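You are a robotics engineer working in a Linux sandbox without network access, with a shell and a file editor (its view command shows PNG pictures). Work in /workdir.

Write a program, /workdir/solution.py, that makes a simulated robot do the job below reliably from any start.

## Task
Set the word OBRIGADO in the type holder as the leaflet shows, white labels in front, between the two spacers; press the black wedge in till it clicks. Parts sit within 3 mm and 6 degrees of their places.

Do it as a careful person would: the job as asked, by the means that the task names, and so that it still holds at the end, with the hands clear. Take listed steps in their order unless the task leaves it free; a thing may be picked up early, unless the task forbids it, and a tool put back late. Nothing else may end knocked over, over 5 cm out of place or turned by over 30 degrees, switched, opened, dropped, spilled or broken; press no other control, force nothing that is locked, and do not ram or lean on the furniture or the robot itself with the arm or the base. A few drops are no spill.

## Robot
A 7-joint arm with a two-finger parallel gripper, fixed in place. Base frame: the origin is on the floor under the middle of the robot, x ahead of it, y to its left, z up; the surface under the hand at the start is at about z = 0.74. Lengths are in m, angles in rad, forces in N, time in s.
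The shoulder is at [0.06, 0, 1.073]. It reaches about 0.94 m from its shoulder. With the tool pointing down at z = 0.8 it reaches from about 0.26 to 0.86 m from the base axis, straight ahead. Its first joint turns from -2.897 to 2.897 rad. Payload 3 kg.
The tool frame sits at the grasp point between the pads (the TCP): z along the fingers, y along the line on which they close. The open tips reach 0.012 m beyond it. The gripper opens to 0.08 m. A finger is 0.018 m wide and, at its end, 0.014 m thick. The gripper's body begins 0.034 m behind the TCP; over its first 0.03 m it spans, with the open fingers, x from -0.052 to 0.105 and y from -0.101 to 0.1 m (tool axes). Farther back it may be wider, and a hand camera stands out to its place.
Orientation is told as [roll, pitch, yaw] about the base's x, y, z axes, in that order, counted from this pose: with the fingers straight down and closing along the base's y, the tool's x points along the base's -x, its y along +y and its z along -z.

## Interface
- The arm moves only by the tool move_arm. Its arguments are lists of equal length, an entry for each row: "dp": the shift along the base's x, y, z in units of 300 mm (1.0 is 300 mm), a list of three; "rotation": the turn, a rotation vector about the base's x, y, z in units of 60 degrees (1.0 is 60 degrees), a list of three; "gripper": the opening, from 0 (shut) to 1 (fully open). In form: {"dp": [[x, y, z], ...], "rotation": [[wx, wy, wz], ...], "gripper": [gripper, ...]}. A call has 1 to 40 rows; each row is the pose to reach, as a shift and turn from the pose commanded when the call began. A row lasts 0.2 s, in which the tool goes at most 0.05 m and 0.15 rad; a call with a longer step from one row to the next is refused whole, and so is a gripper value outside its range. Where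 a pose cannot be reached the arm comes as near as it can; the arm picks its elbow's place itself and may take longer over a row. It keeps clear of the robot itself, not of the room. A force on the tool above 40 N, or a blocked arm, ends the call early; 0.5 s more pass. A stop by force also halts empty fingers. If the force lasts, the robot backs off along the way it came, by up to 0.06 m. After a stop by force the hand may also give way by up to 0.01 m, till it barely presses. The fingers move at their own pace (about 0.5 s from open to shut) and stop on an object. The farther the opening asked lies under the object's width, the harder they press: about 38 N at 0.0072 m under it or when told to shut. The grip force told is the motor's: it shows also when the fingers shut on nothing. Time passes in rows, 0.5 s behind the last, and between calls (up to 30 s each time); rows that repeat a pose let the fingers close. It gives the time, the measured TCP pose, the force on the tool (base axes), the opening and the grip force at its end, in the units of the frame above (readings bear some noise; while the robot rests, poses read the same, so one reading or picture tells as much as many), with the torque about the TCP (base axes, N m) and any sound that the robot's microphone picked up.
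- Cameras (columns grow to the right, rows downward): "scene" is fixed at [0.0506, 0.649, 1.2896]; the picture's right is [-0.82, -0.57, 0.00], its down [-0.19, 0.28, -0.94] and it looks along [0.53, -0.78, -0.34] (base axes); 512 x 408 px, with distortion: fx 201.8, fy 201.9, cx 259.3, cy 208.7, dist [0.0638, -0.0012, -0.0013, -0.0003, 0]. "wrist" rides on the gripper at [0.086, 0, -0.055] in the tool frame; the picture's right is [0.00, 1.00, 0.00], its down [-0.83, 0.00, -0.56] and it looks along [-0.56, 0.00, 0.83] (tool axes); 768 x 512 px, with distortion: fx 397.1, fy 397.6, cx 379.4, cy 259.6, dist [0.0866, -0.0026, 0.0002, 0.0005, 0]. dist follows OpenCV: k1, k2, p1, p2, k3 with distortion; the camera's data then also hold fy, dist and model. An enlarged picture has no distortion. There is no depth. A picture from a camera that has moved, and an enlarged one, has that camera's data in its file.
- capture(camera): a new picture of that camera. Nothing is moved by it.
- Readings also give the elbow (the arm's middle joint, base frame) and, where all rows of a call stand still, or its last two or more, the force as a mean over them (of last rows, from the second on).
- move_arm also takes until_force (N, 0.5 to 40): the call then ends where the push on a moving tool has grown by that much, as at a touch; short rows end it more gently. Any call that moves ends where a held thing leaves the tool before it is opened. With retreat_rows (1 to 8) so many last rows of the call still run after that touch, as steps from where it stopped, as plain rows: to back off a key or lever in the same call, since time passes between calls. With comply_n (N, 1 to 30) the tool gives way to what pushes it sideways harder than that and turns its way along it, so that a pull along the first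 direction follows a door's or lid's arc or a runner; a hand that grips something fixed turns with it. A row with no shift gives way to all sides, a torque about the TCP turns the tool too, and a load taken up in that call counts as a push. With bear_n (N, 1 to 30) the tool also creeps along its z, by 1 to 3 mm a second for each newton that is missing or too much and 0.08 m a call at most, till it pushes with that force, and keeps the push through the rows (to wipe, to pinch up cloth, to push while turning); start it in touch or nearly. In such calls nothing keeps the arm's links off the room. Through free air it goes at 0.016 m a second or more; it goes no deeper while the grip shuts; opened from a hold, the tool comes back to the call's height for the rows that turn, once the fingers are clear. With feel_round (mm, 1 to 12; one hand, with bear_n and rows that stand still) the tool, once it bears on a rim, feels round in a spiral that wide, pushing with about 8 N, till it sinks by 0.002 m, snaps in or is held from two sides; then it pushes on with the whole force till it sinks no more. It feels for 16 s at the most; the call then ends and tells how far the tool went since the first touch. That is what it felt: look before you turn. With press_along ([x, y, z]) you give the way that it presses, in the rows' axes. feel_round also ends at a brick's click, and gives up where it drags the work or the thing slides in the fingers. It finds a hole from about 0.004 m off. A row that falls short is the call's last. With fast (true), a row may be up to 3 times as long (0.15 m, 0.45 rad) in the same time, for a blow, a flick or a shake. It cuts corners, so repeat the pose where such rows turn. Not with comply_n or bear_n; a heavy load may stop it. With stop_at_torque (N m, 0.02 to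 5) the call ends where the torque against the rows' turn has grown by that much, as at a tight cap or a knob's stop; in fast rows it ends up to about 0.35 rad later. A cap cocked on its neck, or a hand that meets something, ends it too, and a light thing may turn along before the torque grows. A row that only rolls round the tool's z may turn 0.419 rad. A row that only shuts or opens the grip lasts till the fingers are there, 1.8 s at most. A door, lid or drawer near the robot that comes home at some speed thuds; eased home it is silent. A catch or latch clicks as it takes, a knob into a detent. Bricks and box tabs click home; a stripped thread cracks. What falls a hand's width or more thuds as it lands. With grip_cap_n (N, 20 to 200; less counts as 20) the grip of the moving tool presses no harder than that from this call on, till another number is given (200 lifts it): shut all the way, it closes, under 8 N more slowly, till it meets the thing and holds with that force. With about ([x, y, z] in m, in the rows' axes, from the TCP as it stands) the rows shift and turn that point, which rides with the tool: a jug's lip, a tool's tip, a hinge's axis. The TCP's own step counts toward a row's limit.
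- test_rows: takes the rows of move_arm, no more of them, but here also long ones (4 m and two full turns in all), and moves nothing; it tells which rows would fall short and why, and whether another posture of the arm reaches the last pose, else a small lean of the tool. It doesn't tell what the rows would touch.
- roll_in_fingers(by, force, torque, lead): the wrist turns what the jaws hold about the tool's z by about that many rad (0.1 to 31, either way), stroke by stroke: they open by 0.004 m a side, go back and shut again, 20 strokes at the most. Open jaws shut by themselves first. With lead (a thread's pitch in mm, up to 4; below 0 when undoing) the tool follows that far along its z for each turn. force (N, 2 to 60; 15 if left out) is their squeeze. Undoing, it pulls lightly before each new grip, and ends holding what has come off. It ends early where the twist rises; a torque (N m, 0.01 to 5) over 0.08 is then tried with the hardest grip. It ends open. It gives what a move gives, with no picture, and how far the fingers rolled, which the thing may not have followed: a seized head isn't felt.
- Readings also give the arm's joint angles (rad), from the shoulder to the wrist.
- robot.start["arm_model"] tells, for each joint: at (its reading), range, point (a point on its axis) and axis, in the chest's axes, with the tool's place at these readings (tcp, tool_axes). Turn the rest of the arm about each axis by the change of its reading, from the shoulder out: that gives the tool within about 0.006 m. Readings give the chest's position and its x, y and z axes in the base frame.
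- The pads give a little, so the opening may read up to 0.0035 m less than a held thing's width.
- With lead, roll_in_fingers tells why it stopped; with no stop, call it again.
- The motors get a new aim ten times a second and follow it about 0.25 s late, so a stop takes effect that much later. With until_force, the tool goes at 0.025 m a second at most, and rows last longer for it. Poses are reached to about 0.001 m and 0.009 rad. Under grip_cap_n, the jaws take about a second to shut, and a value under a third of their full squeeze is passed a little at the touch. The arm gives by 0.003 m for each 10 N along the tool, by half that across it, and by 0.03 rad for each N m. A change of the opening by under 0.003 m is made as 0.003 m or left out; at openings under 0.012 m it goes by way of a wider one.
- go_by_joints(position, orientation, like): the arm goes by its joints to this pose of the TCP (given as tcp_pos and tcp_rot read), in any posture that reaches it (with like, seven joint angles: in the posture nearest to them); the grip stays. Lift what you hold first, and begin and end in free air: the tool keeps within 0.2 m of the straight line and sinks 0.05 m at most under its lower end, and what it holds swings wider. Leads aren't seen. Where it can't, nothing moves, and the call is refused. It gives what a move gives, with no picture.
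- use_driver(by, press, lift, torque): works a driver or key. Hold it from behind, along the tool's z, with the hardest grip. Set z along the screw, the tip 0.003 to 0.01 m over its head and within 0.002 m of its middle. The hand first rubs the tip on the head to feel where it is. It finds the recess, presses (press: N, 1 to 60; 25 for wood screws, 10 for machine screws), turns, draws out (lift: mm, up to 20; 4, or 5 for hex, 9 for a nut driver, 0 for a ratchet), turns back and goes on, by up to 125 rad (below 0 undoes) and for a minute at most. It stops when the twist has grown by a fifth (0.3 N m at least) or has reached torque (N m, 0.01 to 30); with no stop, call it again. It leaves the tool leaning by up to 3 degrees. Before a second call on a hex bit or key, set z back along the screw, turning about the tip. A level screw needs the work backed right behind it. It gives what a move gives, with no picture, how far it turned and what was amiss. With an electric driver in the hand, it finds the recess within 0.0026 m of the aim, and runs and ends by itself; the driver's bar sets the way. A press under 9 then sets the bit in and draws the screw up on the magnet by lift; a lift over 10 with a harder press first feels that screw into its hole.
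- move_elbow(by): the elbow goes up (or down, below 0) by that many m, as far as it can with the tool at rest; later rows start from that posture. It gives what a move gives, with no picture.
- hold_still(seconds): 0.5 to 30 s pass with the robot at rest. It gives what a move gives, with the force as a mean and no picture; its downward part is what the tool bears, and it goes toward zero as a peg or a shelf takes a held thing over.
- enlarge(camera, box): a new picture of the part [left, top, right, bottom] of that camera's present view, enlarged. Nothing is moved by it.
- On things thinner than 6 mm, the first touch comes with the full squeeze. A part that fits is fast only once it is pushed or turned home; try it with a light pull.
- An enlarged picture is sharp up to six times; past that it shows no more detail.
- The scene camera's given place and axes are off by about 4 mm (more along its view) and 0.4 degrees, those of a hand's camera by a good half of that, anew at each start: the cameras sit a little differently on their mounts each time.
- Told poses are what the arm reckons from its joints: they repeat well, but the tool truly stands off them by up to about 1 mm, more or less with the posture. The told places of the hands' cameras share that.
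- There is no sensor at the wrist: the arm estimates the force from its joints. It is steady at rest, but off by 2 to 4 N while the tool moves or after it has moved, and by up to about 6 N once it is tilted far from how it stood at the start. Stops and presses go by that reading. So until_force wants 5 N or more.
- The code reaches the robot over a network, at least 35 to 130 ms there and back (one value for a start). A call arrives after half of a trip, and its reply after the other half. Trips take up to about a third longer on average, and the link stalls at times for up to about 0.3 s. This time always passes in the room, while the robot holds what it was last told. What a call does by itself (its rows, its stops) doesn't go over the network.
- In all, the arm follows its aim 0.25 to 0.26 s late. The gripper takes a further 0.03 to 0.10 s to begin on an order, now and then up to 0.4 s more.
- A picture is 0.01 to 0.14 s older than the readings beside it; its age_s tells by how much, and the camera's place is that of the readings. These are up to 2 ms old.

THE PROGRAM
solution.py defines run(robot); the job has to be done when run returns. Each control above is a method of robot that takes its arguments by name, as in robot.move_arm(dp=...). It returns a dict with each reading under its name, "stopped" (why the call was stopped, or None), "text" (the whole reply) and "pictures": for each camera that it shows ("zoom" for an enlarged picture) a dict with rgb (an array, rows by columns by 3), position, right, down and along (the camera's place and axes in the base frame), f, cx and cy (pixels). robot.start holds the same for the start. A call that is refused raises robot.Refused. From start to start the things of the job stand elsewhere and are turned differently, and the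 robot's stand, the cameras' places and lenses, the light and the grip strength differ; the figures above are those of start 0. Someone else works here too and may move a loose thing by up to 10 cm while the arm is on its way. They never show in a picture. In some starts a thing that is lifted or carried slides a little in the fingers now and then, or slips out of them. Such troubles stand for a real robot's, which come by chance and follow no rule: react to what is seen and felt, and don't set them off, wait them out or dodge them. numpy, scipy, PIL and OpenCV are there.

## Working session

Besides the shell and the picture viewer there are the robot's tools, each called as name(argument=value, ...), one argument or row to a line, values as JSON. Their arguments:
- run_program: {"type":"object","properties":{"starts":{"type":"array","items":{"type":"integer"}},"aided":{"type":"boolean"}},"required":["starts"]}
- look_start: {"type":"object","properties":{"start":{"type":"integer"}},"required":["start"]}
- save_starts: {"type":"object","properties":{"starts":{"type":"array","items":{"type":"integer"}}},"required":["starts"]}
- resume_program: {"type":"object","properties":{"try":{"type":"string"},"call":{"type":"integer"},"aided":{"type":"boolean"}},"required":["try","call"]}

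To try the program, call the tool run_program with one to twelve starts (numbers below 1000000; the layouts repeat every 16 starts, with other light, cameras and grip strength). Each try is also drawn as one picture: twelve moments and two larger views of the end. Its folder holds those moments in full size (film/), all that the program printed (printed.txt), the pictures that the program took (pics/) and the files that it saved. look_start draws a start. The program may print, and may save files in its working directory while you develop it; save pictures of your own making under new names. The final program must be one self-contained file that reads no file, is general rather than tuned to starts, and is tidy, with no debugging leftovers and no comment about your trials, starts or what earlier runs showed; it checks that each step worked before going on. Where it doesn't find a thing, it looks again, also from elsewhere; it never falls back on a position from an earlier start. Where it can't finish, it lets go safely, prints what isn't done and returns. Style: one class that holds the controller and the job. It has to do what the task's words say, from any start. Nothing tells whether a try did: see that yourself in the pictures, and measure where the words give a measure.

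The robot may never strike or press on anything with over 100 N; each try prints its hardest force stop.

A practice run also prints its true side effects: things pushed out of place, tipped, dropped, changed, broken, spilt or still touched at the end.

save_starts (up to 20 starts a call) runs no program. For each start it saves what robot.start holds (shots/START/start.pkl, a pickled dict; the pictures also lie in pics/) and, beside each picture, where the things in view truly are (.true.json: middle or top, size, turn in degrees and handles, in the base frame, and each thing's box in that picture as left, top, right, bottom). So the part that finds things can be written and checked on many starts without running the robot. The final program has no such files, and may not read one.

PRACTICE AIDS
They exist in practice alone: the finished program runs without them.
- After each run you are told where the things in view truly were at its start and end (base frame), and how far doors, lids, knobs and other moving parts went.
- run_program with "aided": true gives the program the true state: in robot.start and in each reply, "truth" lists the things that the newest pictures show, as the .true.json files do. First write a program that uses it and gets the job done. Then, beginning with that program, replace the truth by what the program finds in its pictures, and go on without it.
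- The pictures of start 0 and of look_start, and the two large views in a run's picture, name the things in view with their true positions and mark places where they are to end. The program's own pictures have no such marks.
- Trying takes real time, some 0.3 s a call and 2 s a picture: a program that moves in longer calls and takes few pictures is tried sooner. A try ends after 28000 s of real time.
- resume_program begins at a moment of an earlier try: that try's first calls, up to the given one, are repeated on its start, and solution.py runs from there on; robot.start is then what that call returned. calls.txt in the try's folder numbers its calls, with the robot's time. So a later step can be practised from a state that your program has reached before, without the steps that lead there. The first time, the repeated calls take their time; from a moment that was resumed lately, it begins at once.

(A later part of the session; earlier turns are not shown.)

resume_program(
  try="029_start8",
  call=566,
  aided=true,
)

```text
start 8: the program ran to its end; ended at 979 s after 6 calls; force stops 1, the hardest at 40 N; side effects: none; picture: runs/030_start8/film.png
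truly, at the start (base frame, m): type spacer middle [0.677, 0.122, 0.749], turned -126.0 degrees; letter o type middle [0.733, -0.118, 0.76], turned -55.0 degrees; letter b type middle [0.759, 0.24, 0.76], turned -87.0 degrees; letter r type middle [0.687, -0.15, 0.76], turned -55.0 degrees; letter i type middle [0.705, 0.189, 0.76], turned -87.0 degrees; letter g type middle [0.703, 0.238, 0.76], turned -87.0 degrees; letter a type middle [0.757, 0.289, 0.76], turned -87.0 degrees; letter d type middle [0.761, 0.191, 0.76], turned -87.0 degrees; letter o type middle [0.761, -0.158, 0.76], turned -55.0 degrees; type spacer middle [0.532, 0.262, 0.749], turned -58.0 degrees; type wedge middle [0.564, 0.186, 0.748], turned 48.0 degrees; letter p type middle [0.659, -0.11, 0.76], turned -55.0 degrees; letter l type middle [0.704, -0.078, 0.76], turned -55.0 degrees; dark type rack middle [0.71, -0.134, 0.745], turned -55.0 degrees; letter u type middle [0.715, -0.19, 0.76], turned -55.0 degrees; light type rack middle [0.731, 0.239, 0.745], turned -87.0 degrees
truly, at the end (base frame, m): type spacer middle [0.593, -0.013, 0.774], turned -90.0 degrees; letter o type middle [0.593, 0.114, 0.776], turned -90.0 degrees; letter b type middle [0.593, 0.098, 0.776], turned -90.0 degrees; letter r type middle [0.593, 0.083, 0.776], turned -90.0 degrees; letter i type middle [0.593, 0.07, 0.776], turned 90.0 degrees; letter g type middle [0.593, 0.056, 0.776], turned -90.0 degrees; letter a type middle [0.593, 0.038, 0.776], turned -90.0 degrees; letter d type middle [0.593, 0.021, 0.776], turned -90.0 degrees; letter o type middle [0.593, 0.004, 0.776], turned -90.0 degrees; type spacer middle [0.593, 0.13, 0.774], turned -90.0 degrees; type wedge middle [0.593, -0.029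, 0.78], turned -90.0 degrees; letter l type middle [0.704, -0.078, 0.76], turned -55.0 degrees; dark type rack middle [0.71, -0.133, 0.745], turned -55.0 degrees; light type rack middle [0.73, 0.239, 0.745], turned -88.0 degrees; letter e type middle [0.701, 0.287, 0.76], turned -88.0 degrees; type leaflet middle [0.92, 0.061, 0.873], turned -92.0 degrees
start 965.2 [0.5664, 0.0609, 0.8828] [0.002, 0.002, -0.002] [-1.747, -0.672, 1.874, 2.295, 0.911, 0.855, -0.496] [0.1749, 0.1991, 1.305] None
high 967.8 [0.5295, 0.0497, 1.0402] [0.002, -0.004, 0.096] [-1.246, -0.644, 1.23, 2.327, 0.668, 1.154, -0.497] [0.08, 0.1841, 1.3421] None
joints 970.8 [0.53, 0.0499, 1.0403] [0.0, -0.002, 0.098] [0.091, -0.188, 0.014, 2.367, 0.003, 0.96, 0.005] [0.082, 0.0029, 1.3989] None
time: 970.8
tcp_pos: [0.53, 0.0499, 1.0403]
tcp_rot: [0.0, -0.002, 0.098]
ft_force: [-0.1, -0.3, -1.9]
ft_torque: [-0.07, -0.24, 0.14]
grip_width: 0.08
gripper_force: 0.1
joint angles: [0.091, -0.188, 0.014, 2.367, 0.003, 0.96, 0.005]
elbow: [0.082, 0.0029, 1.3989]
chest position: [0.0, 0.0001, 1.07
low 974.0 [0.6001, 0.0503, 0.9] [-0.002, -0.002, 1.503] [0.066, 0.237, 0.026, 2.248, -0.007, 0.654, -1.405] [0.2141, 0.0119, 1.361] None
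down 976.3 [0.6, 0.05, 0.8996] [-0.002, 0.0, 1.501] [-1.059, 0.599, 1.175, 2.199, -0.768, 0.846, -0.89] [0.2271, -0.141, 1.3161] None
time: 976.3
tcp_pos: [0.6, 0.05, 0.8996]
tcp_rot: [-0.002, 0.0, 1.501]
ft_force: [1.7, -0.3, -1.6]
ft_torque: [0.0, -0.11, 0.07]
grip_width: 0.08
gripper_force: 0.2
joint angles: [-1.059, 0.599, 1.175
up 978.5 [0.5997, 0.05, 0.8998] [0.0, 0.0, 1.501] [-0.009, 0.237, 0.099, 2.248, -0.038, 0.656, -1.382] [0.2141, 0.0069, 1.361] None
time: 978.5
tcp_pos: [0.5997, 0.05, 0.8998]
tcp_rot: [0.0, 0.0, 1.501]
ft_force: [-0.9, 0.5, -2.4]
ft_torque: [0.1, -0.34, -0.1]
grip_width: 0.08
gripper_force: 0.0
joint angles: [-0.009, 0.237, 0.099
```

```bash
cd /workdir && cat dev/mk.sh && wc dev/p1.py dev/p2.py && cat dev/p1.py
```

```text
cd /workdir; cat dev/p1.py dev/p2.py > dev/core.py; cat dev/core.py "$@" > solution.py; python -m py_compile solution.py
  554  3868 28946 dev/p1.py
  641  3965 34971 dev/p2.py
 1195  7833 63917 total
"""Sets the word OBRIGADO in the type holder, between two spacers, and locks it with the wedge.

The hand camera is calibrated on the holder's rim. Each part is then found in a survey of the bench,
measured from close by with an edge model, and set into the slot by touch. A part that cannot be
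taken the way it has to go in is first moved to a free spot, and stood up there if it lies.
"""
from collections import Counter
from contextlib import suppress
from copy import deepcopy
from itertools import islice, product
from types import SimpleNamespace as Record

import cv2
import numpy as np
from scipy.optimize import least_squares
from scipy.spatial.transform import Rotation

ROW = ["spacer", *"OBRIGADO", "spacer", "wedge"]    # toward the holder's red arrow

X, Y, Z = np.eye(3)
TABLE_GUESS = 0.74
MOST_TRIES = 12                             # steps that one part may take
TOUCH = 6.0                                 # N
MARGIN = 0.0015                             # between the hand and other things
CARRY_HEIGHT = 0.058                        # of a carried part's lowest point, above the table

# The hand, in tool axes.
FINGERS_DOWN = np.diag([-1.0, 1.0, -1.0])
CAMERA_AT = np.array([0.086, 0.0, -0.055])
CAMERA_ALONG = np.array([-0.563, 0.0, 0.826])
TIP = 0.012
WRIST = 0.21
SHOULDER = np.array([0.06, 0.0, 1.073])
WRIST_REACH = 0.80                          # from the shoulder, seen from above
YAW_RANGE = np.radians([-105.0, 195.0])     # counted from the way that the arm reaches out
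FLIP_YAWS = np.radians([65.0, 115.0])
FLIP_PITCHES = np.radians([50.0, -35.0])

# The holder: origin in the middle of the rim, x toward the red arrow, y toward the handle.
RIM_HEIGHT = 0.032
RIM = (0.190, 0.0337)
SLOT = (0.1748, 0.0215)
SLOT_DEPTH = 0.0075
ARROW_X = 0.0925
FIXTURES = (((0, 0, -0.05), (3, 3, 0.1)),                   # middle and size of: the table
            ((0, 0, 0), (*RIM, 2 * RIM_HEIGHT)),            # the holder's body
            ((0, 0, 0), (0.212, 0.054, 0.016)),             # its base
            ((0, 0.03, 0.017), (0.011, 0.03, 0.011)),       # its handle's shaft
            ((0, 0.073, 0.017), (0.024, 0.065, 0.024)))     # its handle

# The parts: x along the row, the label toward -y, z up.
DEPTH = 0.020
LETTER_HEIGHT = 0.023
RELIEF = 0.0019
BEVEL = 0.0002
LABEL = (0.0096, -0.0019, 0.0085)           # width, lower edge, upper edge

BLANK = (0.35, 0.15, 0.15)                  # a colour that no part has

# Ways to take a part from above, the surest first: how far the jaws are turned from its faces, how far
# the hand leans, how far the fingertips are off its middle and below its top, and the play round it.
GRASP_WAYS = sorted(product((0, 0.3, -0.3, 0.6, -0.6), (0, 0.25, -0.25, 0.5, -0.5), (0, 0.003, -0.003, 0.006, -0.006, 0.009, -0.009),
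                            (0.012, 0.009, 0.006, 0.004), (0.014, 0.007, 0.004)),
                    key=lambda way: (np.subtract(way, (0, 0, 0, 0.012, 0.014)) ** 2) @ (16, 4, 4e4, 5e4, 2e4))

RACK = (0.144, 0.104, 0.011)
RACK_FLOOR = 0.008
RACK_PLACES = list(product((-0.049, 0, 0.049), (-0.028, 0.028)))
LEAFLET_LEAN = np.radians(35)
CELL = 0.0015
BENCH = np.stack(np.meshgrid(np.arange(-0.45, 0.45, CELL), np.arange(-0.33, 0.36, CELL), [0.0]), -1)[:, :, 0]


class Mishap(Exception):
    """A step went wrong and has to be tried anew."""


class GiveUp(Exception):
    """The job cannot go on."""


# ---------------------------------------------------------------- geometry

def unit(v):
    return v / np.linalg.norm(v, axis=-1, keepdims=True)


def wrap(angle):
    return (angle + np.pi) % (2 * np.pi) - np.pi


def turn(rotvec):
    return Rotation.from_rotvec(rotvec).as_matrix()


def angle_between(first, second):
    return Rotation.from_matrix(first.T @ second).magnitude()


def heading(v):
    return np.arctan2(v[1], v[0])


def apart(first, second):
    return np.hypot(*(first - second)[:2])


def tool_axes(angles):
    return Rotation.from_euler("xyz", angles).as_matrix() @ FINGERS_DOWN


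def tool_pose(position, axes):
    """Position, roll, pitch and yaw in one array, the yaw counted the way that the wrist gets there."""
    roll, pitch, yaw = Rotation.from_matrix(axes @ FINGERS_DOWN).as_euler("xyz")
    middle = heading(position) + YAW_RANGE.mean()
    return np.r_[position, roll, pitch, middle + wrap(yaw - middle)]


def shifted(pose, shift):
    return pose + np.r_[shift, 0, 0, 0]


def stretch(pose):
    """The level way from the shoulder to the wrist."""
    return (pose[:3] - WRIST * tool_axes(pose[3:])[:, 2] - SHOULDER) * (1, 1, 0)


def box(centre, axes, size, name=None):
    return Record(centre=np.array(centre, float), axes=np.array(axes, float), size=np.array(size, float), name=name)


def corners(b):
    return b.centre + (np.array(list(product((-0.5, 0.5), repeat=3))) * b.size) @ b.axes.T


def upper_face(b):
    """The index of a box's most upright axis, and that axis pointing up."""
    k = np.argmax(np.abs(b.axes[2]))
    return k, b.axes[:, k] * np.sign(b.axes[2, k])


def aligned(axes, direction, goal):
    """Axes after the least turn that brings one direction onto another."""
    return Rotation.align_vectors([goal], [direction])[0].as_matrix() @ axes


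def levelled(b):
    """A box's axes once it has tipped onto its lowest face."""
    return aligned(b.axes, upper_face(b)[1], Z)


def clearance(first, second):
    """The narrowest gap between two lists of boxes; negative where they overlap."""
    (ca, aa, sa), (cb, ab, sb) = ([np.array([getattr(b, key) for b in boxes]) for key in ("centre", "axes", "size")]
                                  for boxes in (first, second))
    ea, eb = np.broadcast_arrays(aa.transpose(0, 2, 1)[:, None], ab.transpose(0, 2, 1)[None])
    ways = np.concatenate([ea, eb, np.cross(ea[:, :, :, None], eb[:, :, None]).reshape(len(ca), len(cb), 9, 3)], 2)
    ways = unit(ways + 1e-9)
    gaps = (np.abs(ways @ (cb[None] - ca[:, None])[..., None]) - np.abs(ways @ aa[:, None]) @ sa[:, None, :, None] / 2
            - np.abs(ways @ ab[None]) @ sb[None, :, :, None] / 2)
    return gaps.max((2, 3)).min()


def hand_boxes(pose, opening):
    """Boxes round the pads, fingers, body, camera and wrist."""
    half, axes = opening / 2, tool_axes(pose[3:])
    spans = [((-0.009, 0.009), (half, half + 0.014), (-0.008, TIP)),
             ((-0.009, 0.009), (-half - 0.014, -half), (-0.008, TIP)),
             ((-0.011, 0.011), (half + 0.005, half + 0.027), (-0.036, -0.008)),
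             ((-0.011, 0.011), (-half - 0.027, -half - 0.005), (-0.036, -0.008)),
             ((-0.021, 0.021), (-0.101, 0.101), (-0.060, -0.034)),
             ((-0.032, 0.032), (-0.104, 0.104), (-0.130, -0.060)),
             ((-0.053, -0.028), (-0.030, 0.030), (-0.092, -0.051)),
             ((0.070, 0.092), (-0.020, 0.020), (-0.080, -0.043)),
             ((0.085, 0.107), (-0.020, 0.020), (-0.080, -0.055)),
             ((-0.046, 0.046), (-0.100, 0.100), (-0.170, -0.110))]
    return [box(pose[:3] + axes @ np.mean(s, axis=1), axes, np.ptp(s, axis=1)) for s in spans]


def carried(pose, part, goal):
    """The tool pose that brings a part, which is held in this pose, to a goal."""
    rotation = goal.axes @ part.axes.T
    return tool_pose(goal.centre + rotation @ (pose[:3] - part.centre), rotation @ tool_axes(pose[3:]))


# ---------------------------------------------------------------- edge models

def arc(x, y, rx, ry, start, end):
    angles = np.radians(np.linspace(start, end, 24))
    return list(zip(x + rx * np.cos(angles), y + ry * np.sin(angles)))


def stem(x):
    return [(x, -9), (x, 9)]


# For each letter: the width of its body, half the width of its glyph, and the glyph's strokes (mm).
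FONT = {
    "A": (18.6, 8.4, [[(-7.6, 9), (0, -6.3), (7.6, 9)], [(-4, 2.9), (4, 2.9)]]),
    "B": (14.6, 5.9, [stem(-4.6), [(-7, -6.7)] + arc(1.0, -3.6, 3.1, 3.1, -90, 90) + [(-5, -0.5)],
                      arc(1.0, 3.1, 3.6, 3.6, -90, 90) + [(-7, 6.7)]]),
    "D": (16.1, 6.8, [stem(-5.5), [(-8, -6.7)] + arc(-0.5, 0, 6.0, 6.7, -90, 90) + [(-8, 6.7)]]),
    "E": (12.8, 5.1, [stem(-3.8), [(-6, -6.7), (6, -6.7)], [(-4, -0.3), (2.5, -0.3)], [(-6, 6.7), (6, 6.7)]]),
    "G": (16.8, 7.0, [arc(0, 0, 5.7, 6.7, 5, 310), [(1.4, 0.6), (6, 0.6)]]),
    "I": (11.0, 3.6, [stem(0), [(-5, -6.7), (5, -6.7)], [(-5, 6.7), (5, 6.7)]]),
    "L": (12.2, 4.8, [stem(-3.5), [(-6, 6.7), (6, 6.7)]]),
    "O": (17.8, 7.6, [arc(0, 0, 6.3, 6.7, 0, 360)]),
    "P": (13.8, 5.6, [stem(-4.3), [(-7, -6.7)] + arc(0.4, -2.8, 3.9, 3.9, -90, 90) + [(-4, 1.1)]]),
    "R": (15.1, 6.0, [stem(-4.7), [(-7, -6.7)] + arc(1.2, -3.2, 3.5, 3.5, -90, 90) + [(-4, 0.3)],
                      [(0.3, 0.8), (5.1, 6.8)]]),
    "U": (19.4, 8.5, [[(7.2, -9)] + arc(0, 1.5, 7.2, 5.2, 0, 180) + [(-7.2, -9)]]),
}
GLYPH_STEPS = np.abs(np.arange(-120, 121)) / 10


def draw_glyph(letter):
    """A letter's glyph on a square of 24 mm, at ten pixels to the mm."""
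    _, half, strokes = FONT[letter]
    image = np.zeros((241, 241), np.uint8)
    cv2.polylines(image, [np.rint(10 * np.array(s) + 120).astype(np.int32) for s in strokes], False, 1, 25)
    return image * (GLYPH_STEPS[:, None] <= 8) * (GLYPH_STEPS <= half)


def glyph_bank():
    """Every glyph at every turn, at a pixel to the mm: letters, yaws, masks of the body's top, patterns."""
    entries = []
    for letter, degrees in product(FONT, range(0, 360, 5)):
        body = (GLYPH_STEPS[:, None] < 9.5) & (GLYPH_STEPS < FONT[letter][0] / 2 - 0.5)
        warp = cv2.getRotationMatrix2D((120, 120), -degrees, 1)
        glyph, mask = (cv2.resize(cv2.warpAffine(np.float32(image), warp, (241, 241)), (24, 24), interpolation=cv2.INTER_AREA).ravel()
                       for image in (draw_glyph(letter), body))
        pattern = glyph - glyph @ mask / mask.sum()
        entries.append((letter, np.radians(degrees), mask, pattern * mask / np.sqrt(pattern ** 2 @ mask)))
< truncated lines 274-348 >
...d of distortion, with its camera and a mask that leaves the hand out."""
    lens = np.array([[picture["f"], 0, picture["cx"]], [0, picture.get("fy", picture["f"]), picture["cy"]], [0, 0, 1]])
    rgb = np.asarray(picture["rgb"], np.float32) / 255
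    valid = np.ones(rgb.shape[:2], np.uint8)
    if picture.get("dist") is not None:
        maps = cv2.initUndistortRectifyMap(lens, np.array(picture["dist"], float), None, lens, valid.shape[::-1], cv2.CV_32F)
        rgb = cv2.remap(rgb, *maps, cv2.INTER_LINEAR, borderMode=cv2.BORDER_REPLICATE)
        valid = cv2.remap(valid, *maps, cv2.INTER_NEAREST)
    axes = Rotation.from_matrix(np.array([picture["right"], picture["down"], picture["along"]], float).T).as_matrix()
    position = np.array(picture["position"], float)
    view = Record(rgb=rgb, valid=valid, f=lens.diagonal()[:2], c=lens[:2, 2], told=(position, axes), position=position, axes=axes)
    for b in hand:
        cv2.fillConvexPoly(valid, silhouette(view, b, 0.009), 0)
    return view


def silhouette(view, b, margin):
    return cv2.convexHull(project(view, corners(box(b.centre, b.axes, b.size + margin))).astype(np.int32))


def mount_view(view, mount):
    """Corrects a view's camera by the shift and turn of the camera on its mount."""
    position, axes = view.told
    view.position, view.axes = position + axes @ mount[:3], axes @ turn(mount[3:])
    return view


def project(view, points):
    q = (points - view.position) @ view.axes
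    return q[..., :2] / np.maximum(q[..., 2:], 1e-3) * view.f + view.c


def on_level(view, pixels, height):
    """Where the rays through these pixels meet a level plane."""
    flat = (np.asarray(pixels, float) - view.c) / view.f
    rays = np.concatenate([flat, np.ones_like(flat[..., :1])], -1) @ view.axes.T
    return view.position + rays * (height - view.position[2]) / np.minimum(rays[..., 2:], -1e-3)


def sample(image, pixels):
    """Interpolated values at rows of pixels; zero outside the image."""
    pixels = np.ascontiguousarray(pixels, np.float32)
    return np.concatenate([cv2.remap(image, pixels[k:k + 30000], None, cv2.INTER_LINEAR) for k in range(0, len(pixels), 30000)])


def steepest(views, point, count=3):
    """The views that show most of a point's surroundings, those most from above first."""
    room = corners(box(point, np.eye(3), [0.03, 0.03, 0.02]))[None]
    shown = [sample(view.valid, project(view, room)).sum() for view in views]
    clear = [view for view, n in zip(views, shown) if n == max(shown)]
    return sorted(clear, key=lambda view: unit(point - view.position)[2])[:count]


def mosaic(views, points):
    """The mean colour of the views at a grid of points, and where any of them sees it."""
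    pixels = [project(view, points) for view in views]
    seen = [sample(view.valid, p).astype(np.float32)[..., None] for view, p in zip(views, pixels)]
    total = sum(sample(view.rgb, p) * s for view, p, s in zip(views, pixels, seen))
    return total / (sum(seen) + 1e-6), sum(seen)[..., 0] > 0


def likeness(rgb, kind):
    """How much a colour is like the black of the wedge, the grey of a spacer or the brass of a letter."""
    red, green, blue = np.moveaxis(rgb, -1, 0)
    if kind == "wedge":
        return np.clip(1 - red / 0.25, 0, 1)
    if kind == "spacer":
        return np.clip(blue - 1.5 * np.abs(red - blue), 0, 1)
    return 3 * np.clip(green - blue - 0.6 * np.abs(red - green), 0, 1)


def blobs(value, allowed, count):
    """The cells of the strongest round spots of a part's size in a map of the bench."""
    mask, width = allowed.astype(np.float32), 0.008 / CELL
    smooth = cv2.GaussianBlur(value * mask, (0, 0), width) / (cv2.GaussianBlur(mask, (0, 0), width) + 1e-3)
    xx, xy, yy = (cv2.Sobel(smooth, cv2.CV_32F, *d, scale=width ** 2 / 4) for d in ((2, 0), (1, 1), (0, 2)))
    response = (-(xx + yy) / 2 - np.hypot((xx - yy) / 2, xy)) * mask
    peaks = np.argwhere((response == cv2.dilate(response, np.ones((13, 13)))) & (response > 0.008))
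    return tuple(peaks[np.argsort(-response[tuple(peaks.T)])[:count]].T)


def read_glyph(view, near, height):
    """The upright letter whose glyph, at this height, fits best near a point, and how well it matches."""
    letters, yaws, masks, patterns = GLYPH_BANK
    steps = np.arange(-22.75, 23, 0.5) / 1000
    pixels = project(view, np.r_[near[:2], height] + np.stack(np.meshgrid(steps, steps, [0.0]), -1)[:, :, 0])
    green = cv2.resize(sample(view.rgb[..., 1] * view.valid, pixels), None, fx=0.5, fy=0.5, interpolation=cv2.INTER_AREA)
    patches = np.lib.stride_tricks.sliding_window_view(green, (24, 24)).reshape(-1, 24 * 24).T
    spread = masks @ patches ** 2 - (masks @ patches) ** 2 / masks.sum(1, keepdims=True)
    match = (patterns @ patches / np.sqrt(np.maximum(spread, 0) + 0.05)).reshape(-1, 23, 23)
    entry, row, column = np.unravel_index(np.argmax(match), match.shape)
    centre = np.r_[near[:2] + np.array([column - 11, row - 11]) / 1000, height - LETTER_HEIGHT / 2]
    name = str(letters[entry])
    return Record(**vars(box(centre, turn(yaws[entry] * Z), SHAPES[name].size, name)), match=match.max())


def edge_view(view, target, span, grain):
    """The part of a view round a target, at grain (m) to the pixel, with coarse to fine maps of its edges."""
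    metres = (target - view.position) @ view.axes[:, 2] / view.f[0]
    scale = min(1.5, metres / grain)
    size = (int(span / metres * scale),) * 2
    shift = size[0] / 2 - scale * project(view, target)
    warp = np.c_[scale * np.eye(2), shift]
    tone = cv2.warpAffine(cv2.GaussianBlur(np.sqrt(view.rgb), (0, 0), max(0.7, 0.8 / scale)), warp, size, flags=cv2.INTER_CUBIC)
    valid = cv2.erode(cv2.warpAffine(view.valid, warp, size, flags=cv2.INTER_NEAREST), np.ones((5, 5))).astype(np.float32)
    gx, gy = (cv2.Sobel(tone, cv2.CV_32F, *d, scale=1 / 8) for d in ((1, 0), (0, 1)))
    tensor = np.dstack([(gy * gy - gx * gx).sum(-1), -2 * (gx * gy).sum(-1)])
    power = np.linalg.norm(tensor, axis=-1) + 1e-12
    noise = 0.002 + 3 * np.sqrt(np.median(power[valid > 0])) if valid.any() else 1
    ridge = (power / cv2.dilate(power, np.ones((3, 3)))) ** 4
    field = tensor * (valid * ridge / (power + noise ** 2))[..., None]
    blurred = [cv2.GaussianBlur(field, (0, 0), blur) * blur * 1.6 for blur in (4.0, 2.2, 1.2)]
    fields = [np.dstack([f / np.maximum(1, np.linalg.norm(f, axis=-1, keepdims=True)), valid]) for f in blurred]
    return Record(position=view.position, axes=view.axes, f=view.f * scale, c=view.c * scale + shift, fields=fields, tone=tone)


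def edge_scores(views, shape, centres, axes, level, stride=1):
    """For each pose: the length of edges that the views bear out, less what they deny; and the length in sight."""
    points, tangents, normals = shape.points[::stride], shape.tangents[::stride], shape.normals[::stride]
    score, sight = 0, 1e-9
    for view in views:
        rotation = (axes.swapaxes(-1, -2) @ view.axes).astype(np.float32).reshape(-1, 3, 3)
        origin = ((centres - view.position) @ view.axes).astype(np.float32)
        eye = -unit((rotation @ origin[..., None])[..., 0])
        facing = np.clip(np.maximum(eye @ normals[:, 0].T, eye @ normals[:, 1].T) / 0.3, 0, 1)
        (x, y, z), (tx, ty, tz) = (rotation.transpose(2, 0, 1) @ v.T for v in (points, tangents))
        z = z + origin[:, 2:]
        x, y = (x + origin[:, :1]) / z, (y + origin[:, 1:2]) / z
        dx, dy = tx - x * tz, ty - y * tz
        field = sample(view.fields[level], np.dstack([c * float(f) + float(middle) for c, f, middle in zip((x, y), view.f, view.c)]))
        length = np.hypot(dx, dy) + 1e-6
        weight = facing * length * field[..., 2]
        agreement = (field[..., 0] * (dx * dx - dy * dy) + field[..., 1] * 2 * dx * dy) / length ** 2
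        score, sight = score + (weight * (agreement - 0.25)).sum(-1), sight + weight.sum(-1)
    return score * shape.spacing * stride, sight * shape.spacing * stride


def label_score(view, centre, axes):
    """Speaks for or against a letter's pose by whether its front is white where the label belongs."""
    facing = np.clip(unit(centre - view.position) @ axes[:, 1] / 0.3 - 0.3, 0, 1)
    spots = np.array([[(x, -DEPTH / 2, z + dz) for x in (-0.0035, 0.0035) for dz in (-0.002, 0, 0.002)] for z in (0.0033, -0.007)])
    red, _, blue = sample(view.tone, project(view, centre + spots @ axes.T)).mean(1).T
    label, brass = blue / (red + 1e-3)
    return 0.02 * facing * np.clip((label - brass) / 0.1 - 1, -1, 1)


def judge(views, shape, centre, axes):
    """A pose with its score and its quality, the score for each length in sight; each view may be a little off."""
    steps = np.linspace(-0.0004, 0.0004, 5)
    nudges = np.array(list(product(steps, steps, [0])))
    results = [edge_scores([view], shape, centre + nudges @ view.axes.T, axes, 2) for view in views]
    score, sight = sum(s.max() for s, _ in results), sum(s.max() for _, s in results)
    if shape.name in FONT:
        score += sum(label_score(view, centre, axes) for view in views)
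    return Record(**vars(box(centre, axes, shape.size, shape.name)), score=score, quality=score / max(sight, 0.05))


def refine(views, shape, centres, axes, spread=(0.0008,) * 3 + (0.05,) * 3, levels=(0, 0, 0, 1, 1, 1, 1, 2, 2, 2, 2, 2)):
    """Lets each pose climb to the best score near it, with first steps of this spread; best first."""
    random = np.random.default_rng(0)
    for step, level in enumerate(levels):
        tries = random.normal(size=(24, 6)) * spread * 0.82 ** step
        tries = np.vstack([tries, -tries])
        scores, _ = edge_scores(views, shape, (centres[:, None] + tries[:, :3]).reshape(-1, 3),
                                turn(tries[:, 3:]) @ axes[:, None], level, 1 if level == 2 else 2)
        best = tries[np.argsort(-scores.reshape(len(centres), -1))[:, :6]].mean(1)
        centres, axes = centres + best[:, :3], turn(best[:, 3:]) @ axes
    return sorted((judge(views, shape, *pose) for pose in zip(centres, axes)), key=lambda fit: -fit.score)


def search(views, shape, centres, axes, reach, **options):
    """Tries each of these poses at level shifts within reach, and refines the best of them."""
    steps = np.arange(-reach, reach + 1e-6, 0.002)
    shifts = np.array(list(product(steps, steps, [0])))
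    scores = np.array([edge_scores(views, shape, centre + shifts, a, 0, 3)[0] for centre, a in zip(centres, axes)])
    chosen = np.argsort(-scores.max(1))[:12]
    return refine(views, shape, centres[chosen] + shifts[scores.argmax(1)[chosen]], axes[chosen], **options)


def fit_part(views, shape, near, floors):
    """The likeliest poses of a part near a point, flat or tilted, at about one of these heights; best first."""
    axes = (turn(np.radians(np.arange(0, 360, 10))[:, None] * Z)[:, None] @ RESTS).reshape(-1, 3, 3)
    centres = np.array([np.r_[near[:2], floor + np.abs(a[2]) @ shape.size / 2] for floor in floors for a in axes])
    flat = search(views, shape, centres, np.tile(axes, (len(floors), 1, 1)), 0.010)[0]
    centres = np.r_[near[:2], np.mean(floors) + 0.012] + np.random.default_rng(0).uniform(-0.009, 0.009, (len(ANY_TURNS), 3))
    chosen = np.argsort(-edge_scores(views, shape, centres, ANY_TURNS, 0, 3)[0])[:120]
    rough = refine(views, shape, centres[chosen], ANY_TURNS[chosen], (0.002,) * 3 + (0.2,) * 3, (0,) * 6)[:8]
    tilted = refine(views, shape, np.array([fit.centre for fit in rough]), np.array([fit.axes for fit in rough]))[0]
    best = max(flat, tilted, key=lambda fit: fit.score)
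    return refine(views, shape, np.tile(best.centre, (len(QUARTER_TURNS), 1)), best.axes @ QUARTER_TURNS)


def colour_match(view, part):
    """How much the middle of a part shows the colour that goes with its name."""
    spots = np.array(list(product((-0.3, 0, 0.3), repeat=3))) * part.size
    return likeness(sample(view.rgb, project(view, part.centre + spots[None] @ part.axes.T)), part.name).mean()


def sits_right(view, part):
    """Whether a view from the front shows a part at its place in the row; a letter with its glyph and its label."""
    starts = part.centre + np.array([[-0.0012], [0], [0.0012]]) * part.axes[:, 0]
    fit = refine([edge_view(view, part.centre, 0.06, 0.00027)], in_row(SHAPES[part.name]), starts,
                 np.tile(part.axes, (3, 1, 1)), (0.0006, 0.0006, 0, 0, 0, 0.01))[0]
    if fit.quality < 0.03 or apart(fit.centre, part.centre) > 0.0025:
        return False
    if part.name not in FONT:
        return colour_match(view, box(fit.centre + part.size[2] / 2 * Z, part.axes, part.size * (1, 1, 0), part.name)) > 0.1
    label = np.array([[(x, -DEPTH / 2, z) for x in (-0.003, 0.003) for z in (0.001, 0.003, 0.005)]])
    brass = likeness(sample(view.rgb, project(view, fit.centre + label @ part.axes.T)).mean(1), part.name)
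    return brass[0] < 0.3 and read_glyph(view, fit.centre, fit.centre[2] + LETTER_HEIGHT / 2).name == part.name


def fit_rim(view, centre, axes):
    """The pose in which the holder's rim matches one view, sought near this one."""
    views = [edge_view(view, centre, 0.26, 0.0005)]
    turns = turn(np.radians(np.arange(-3, 4))[:, None] * Z) @ axes
    rough = search(views, RIM_SHAPE, np.tile(centre, (len(turns), 1)), turns, 0.014, spread=(0.001, 0.001, 0.002, 0.01, 0.01, 0.01))[0]
    return refine(views, RIM_SHAPE, rough.centre[None], rough.axes[None], (0.0003, 0.0003, 0.0006, 0.006, 0.006, 0.002), (2,) * 10)[0]


def find_holder(view, height):
    """The best match of the holder's rim round a red arrow; None where nothing red shows."""
    red, green, blue = view.rgb.transpose(2, 0, 1)
    redness = red - np.maximum(green, blue) - np.abs(green - blue)
    mask = (redness > 0.14) & (redness > 0.3 * red) & (redness > cv2.blur(redness, (21, 21)) + 0.08) & (view.valid > 0)
    _, _, stats, middles = cv2.connectedComponentsWithStats(mask.astype(np.uint8))
    axes = turn(np.radians(np.arange(360.0))[:, None] * Z)
    fits = []
    for k in 1 + np.argsort(-stats[1:, cv2.CC_STAT_AREA])[:12]:
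        arrow = on_level(view, middles[k], height)
        if 0.3 < np.hypot(*arrow[:2]) < 0.9:
            views, centres = [edge_view(view, arrow, 0.45, 0.0008)], arrow - ARROW_X * axes[:, :, 0]
            best = np.argmax(edge_scores(views, RIM_SHAPE, centres, axes, 1)[0])
            fits += refine(views, RIM_SHAPE, centres[[best]], axes[[best]], (0.001, 0.001, 0.002, 0, 0, 0.01))
    return max(fits, key=lambda fit: fit.score, default=None)


def mat_bearing(pictures, height):
    """The direction in which these pictures show the dark red mat; None if they do not."""
    spots = []
    for view in map(make_view, pictures):
        red, green, blue = cv2.blur(view.rgb, (3, 3)).transpose(2, 0, 1)
        mask = (red > 1.3 * green) & (blue > 0.98 * green) & (red > 0.1) & (view.valid > 0)
        spots += [p for p in on_level(view, np.argwhere(mask)[::5, ::-1], height) if 0.4 < np.hypot(*p[:2]) < 0.95]
    return heading(np.median(spots, axis=0)) if len(spots) > 20 else None
```

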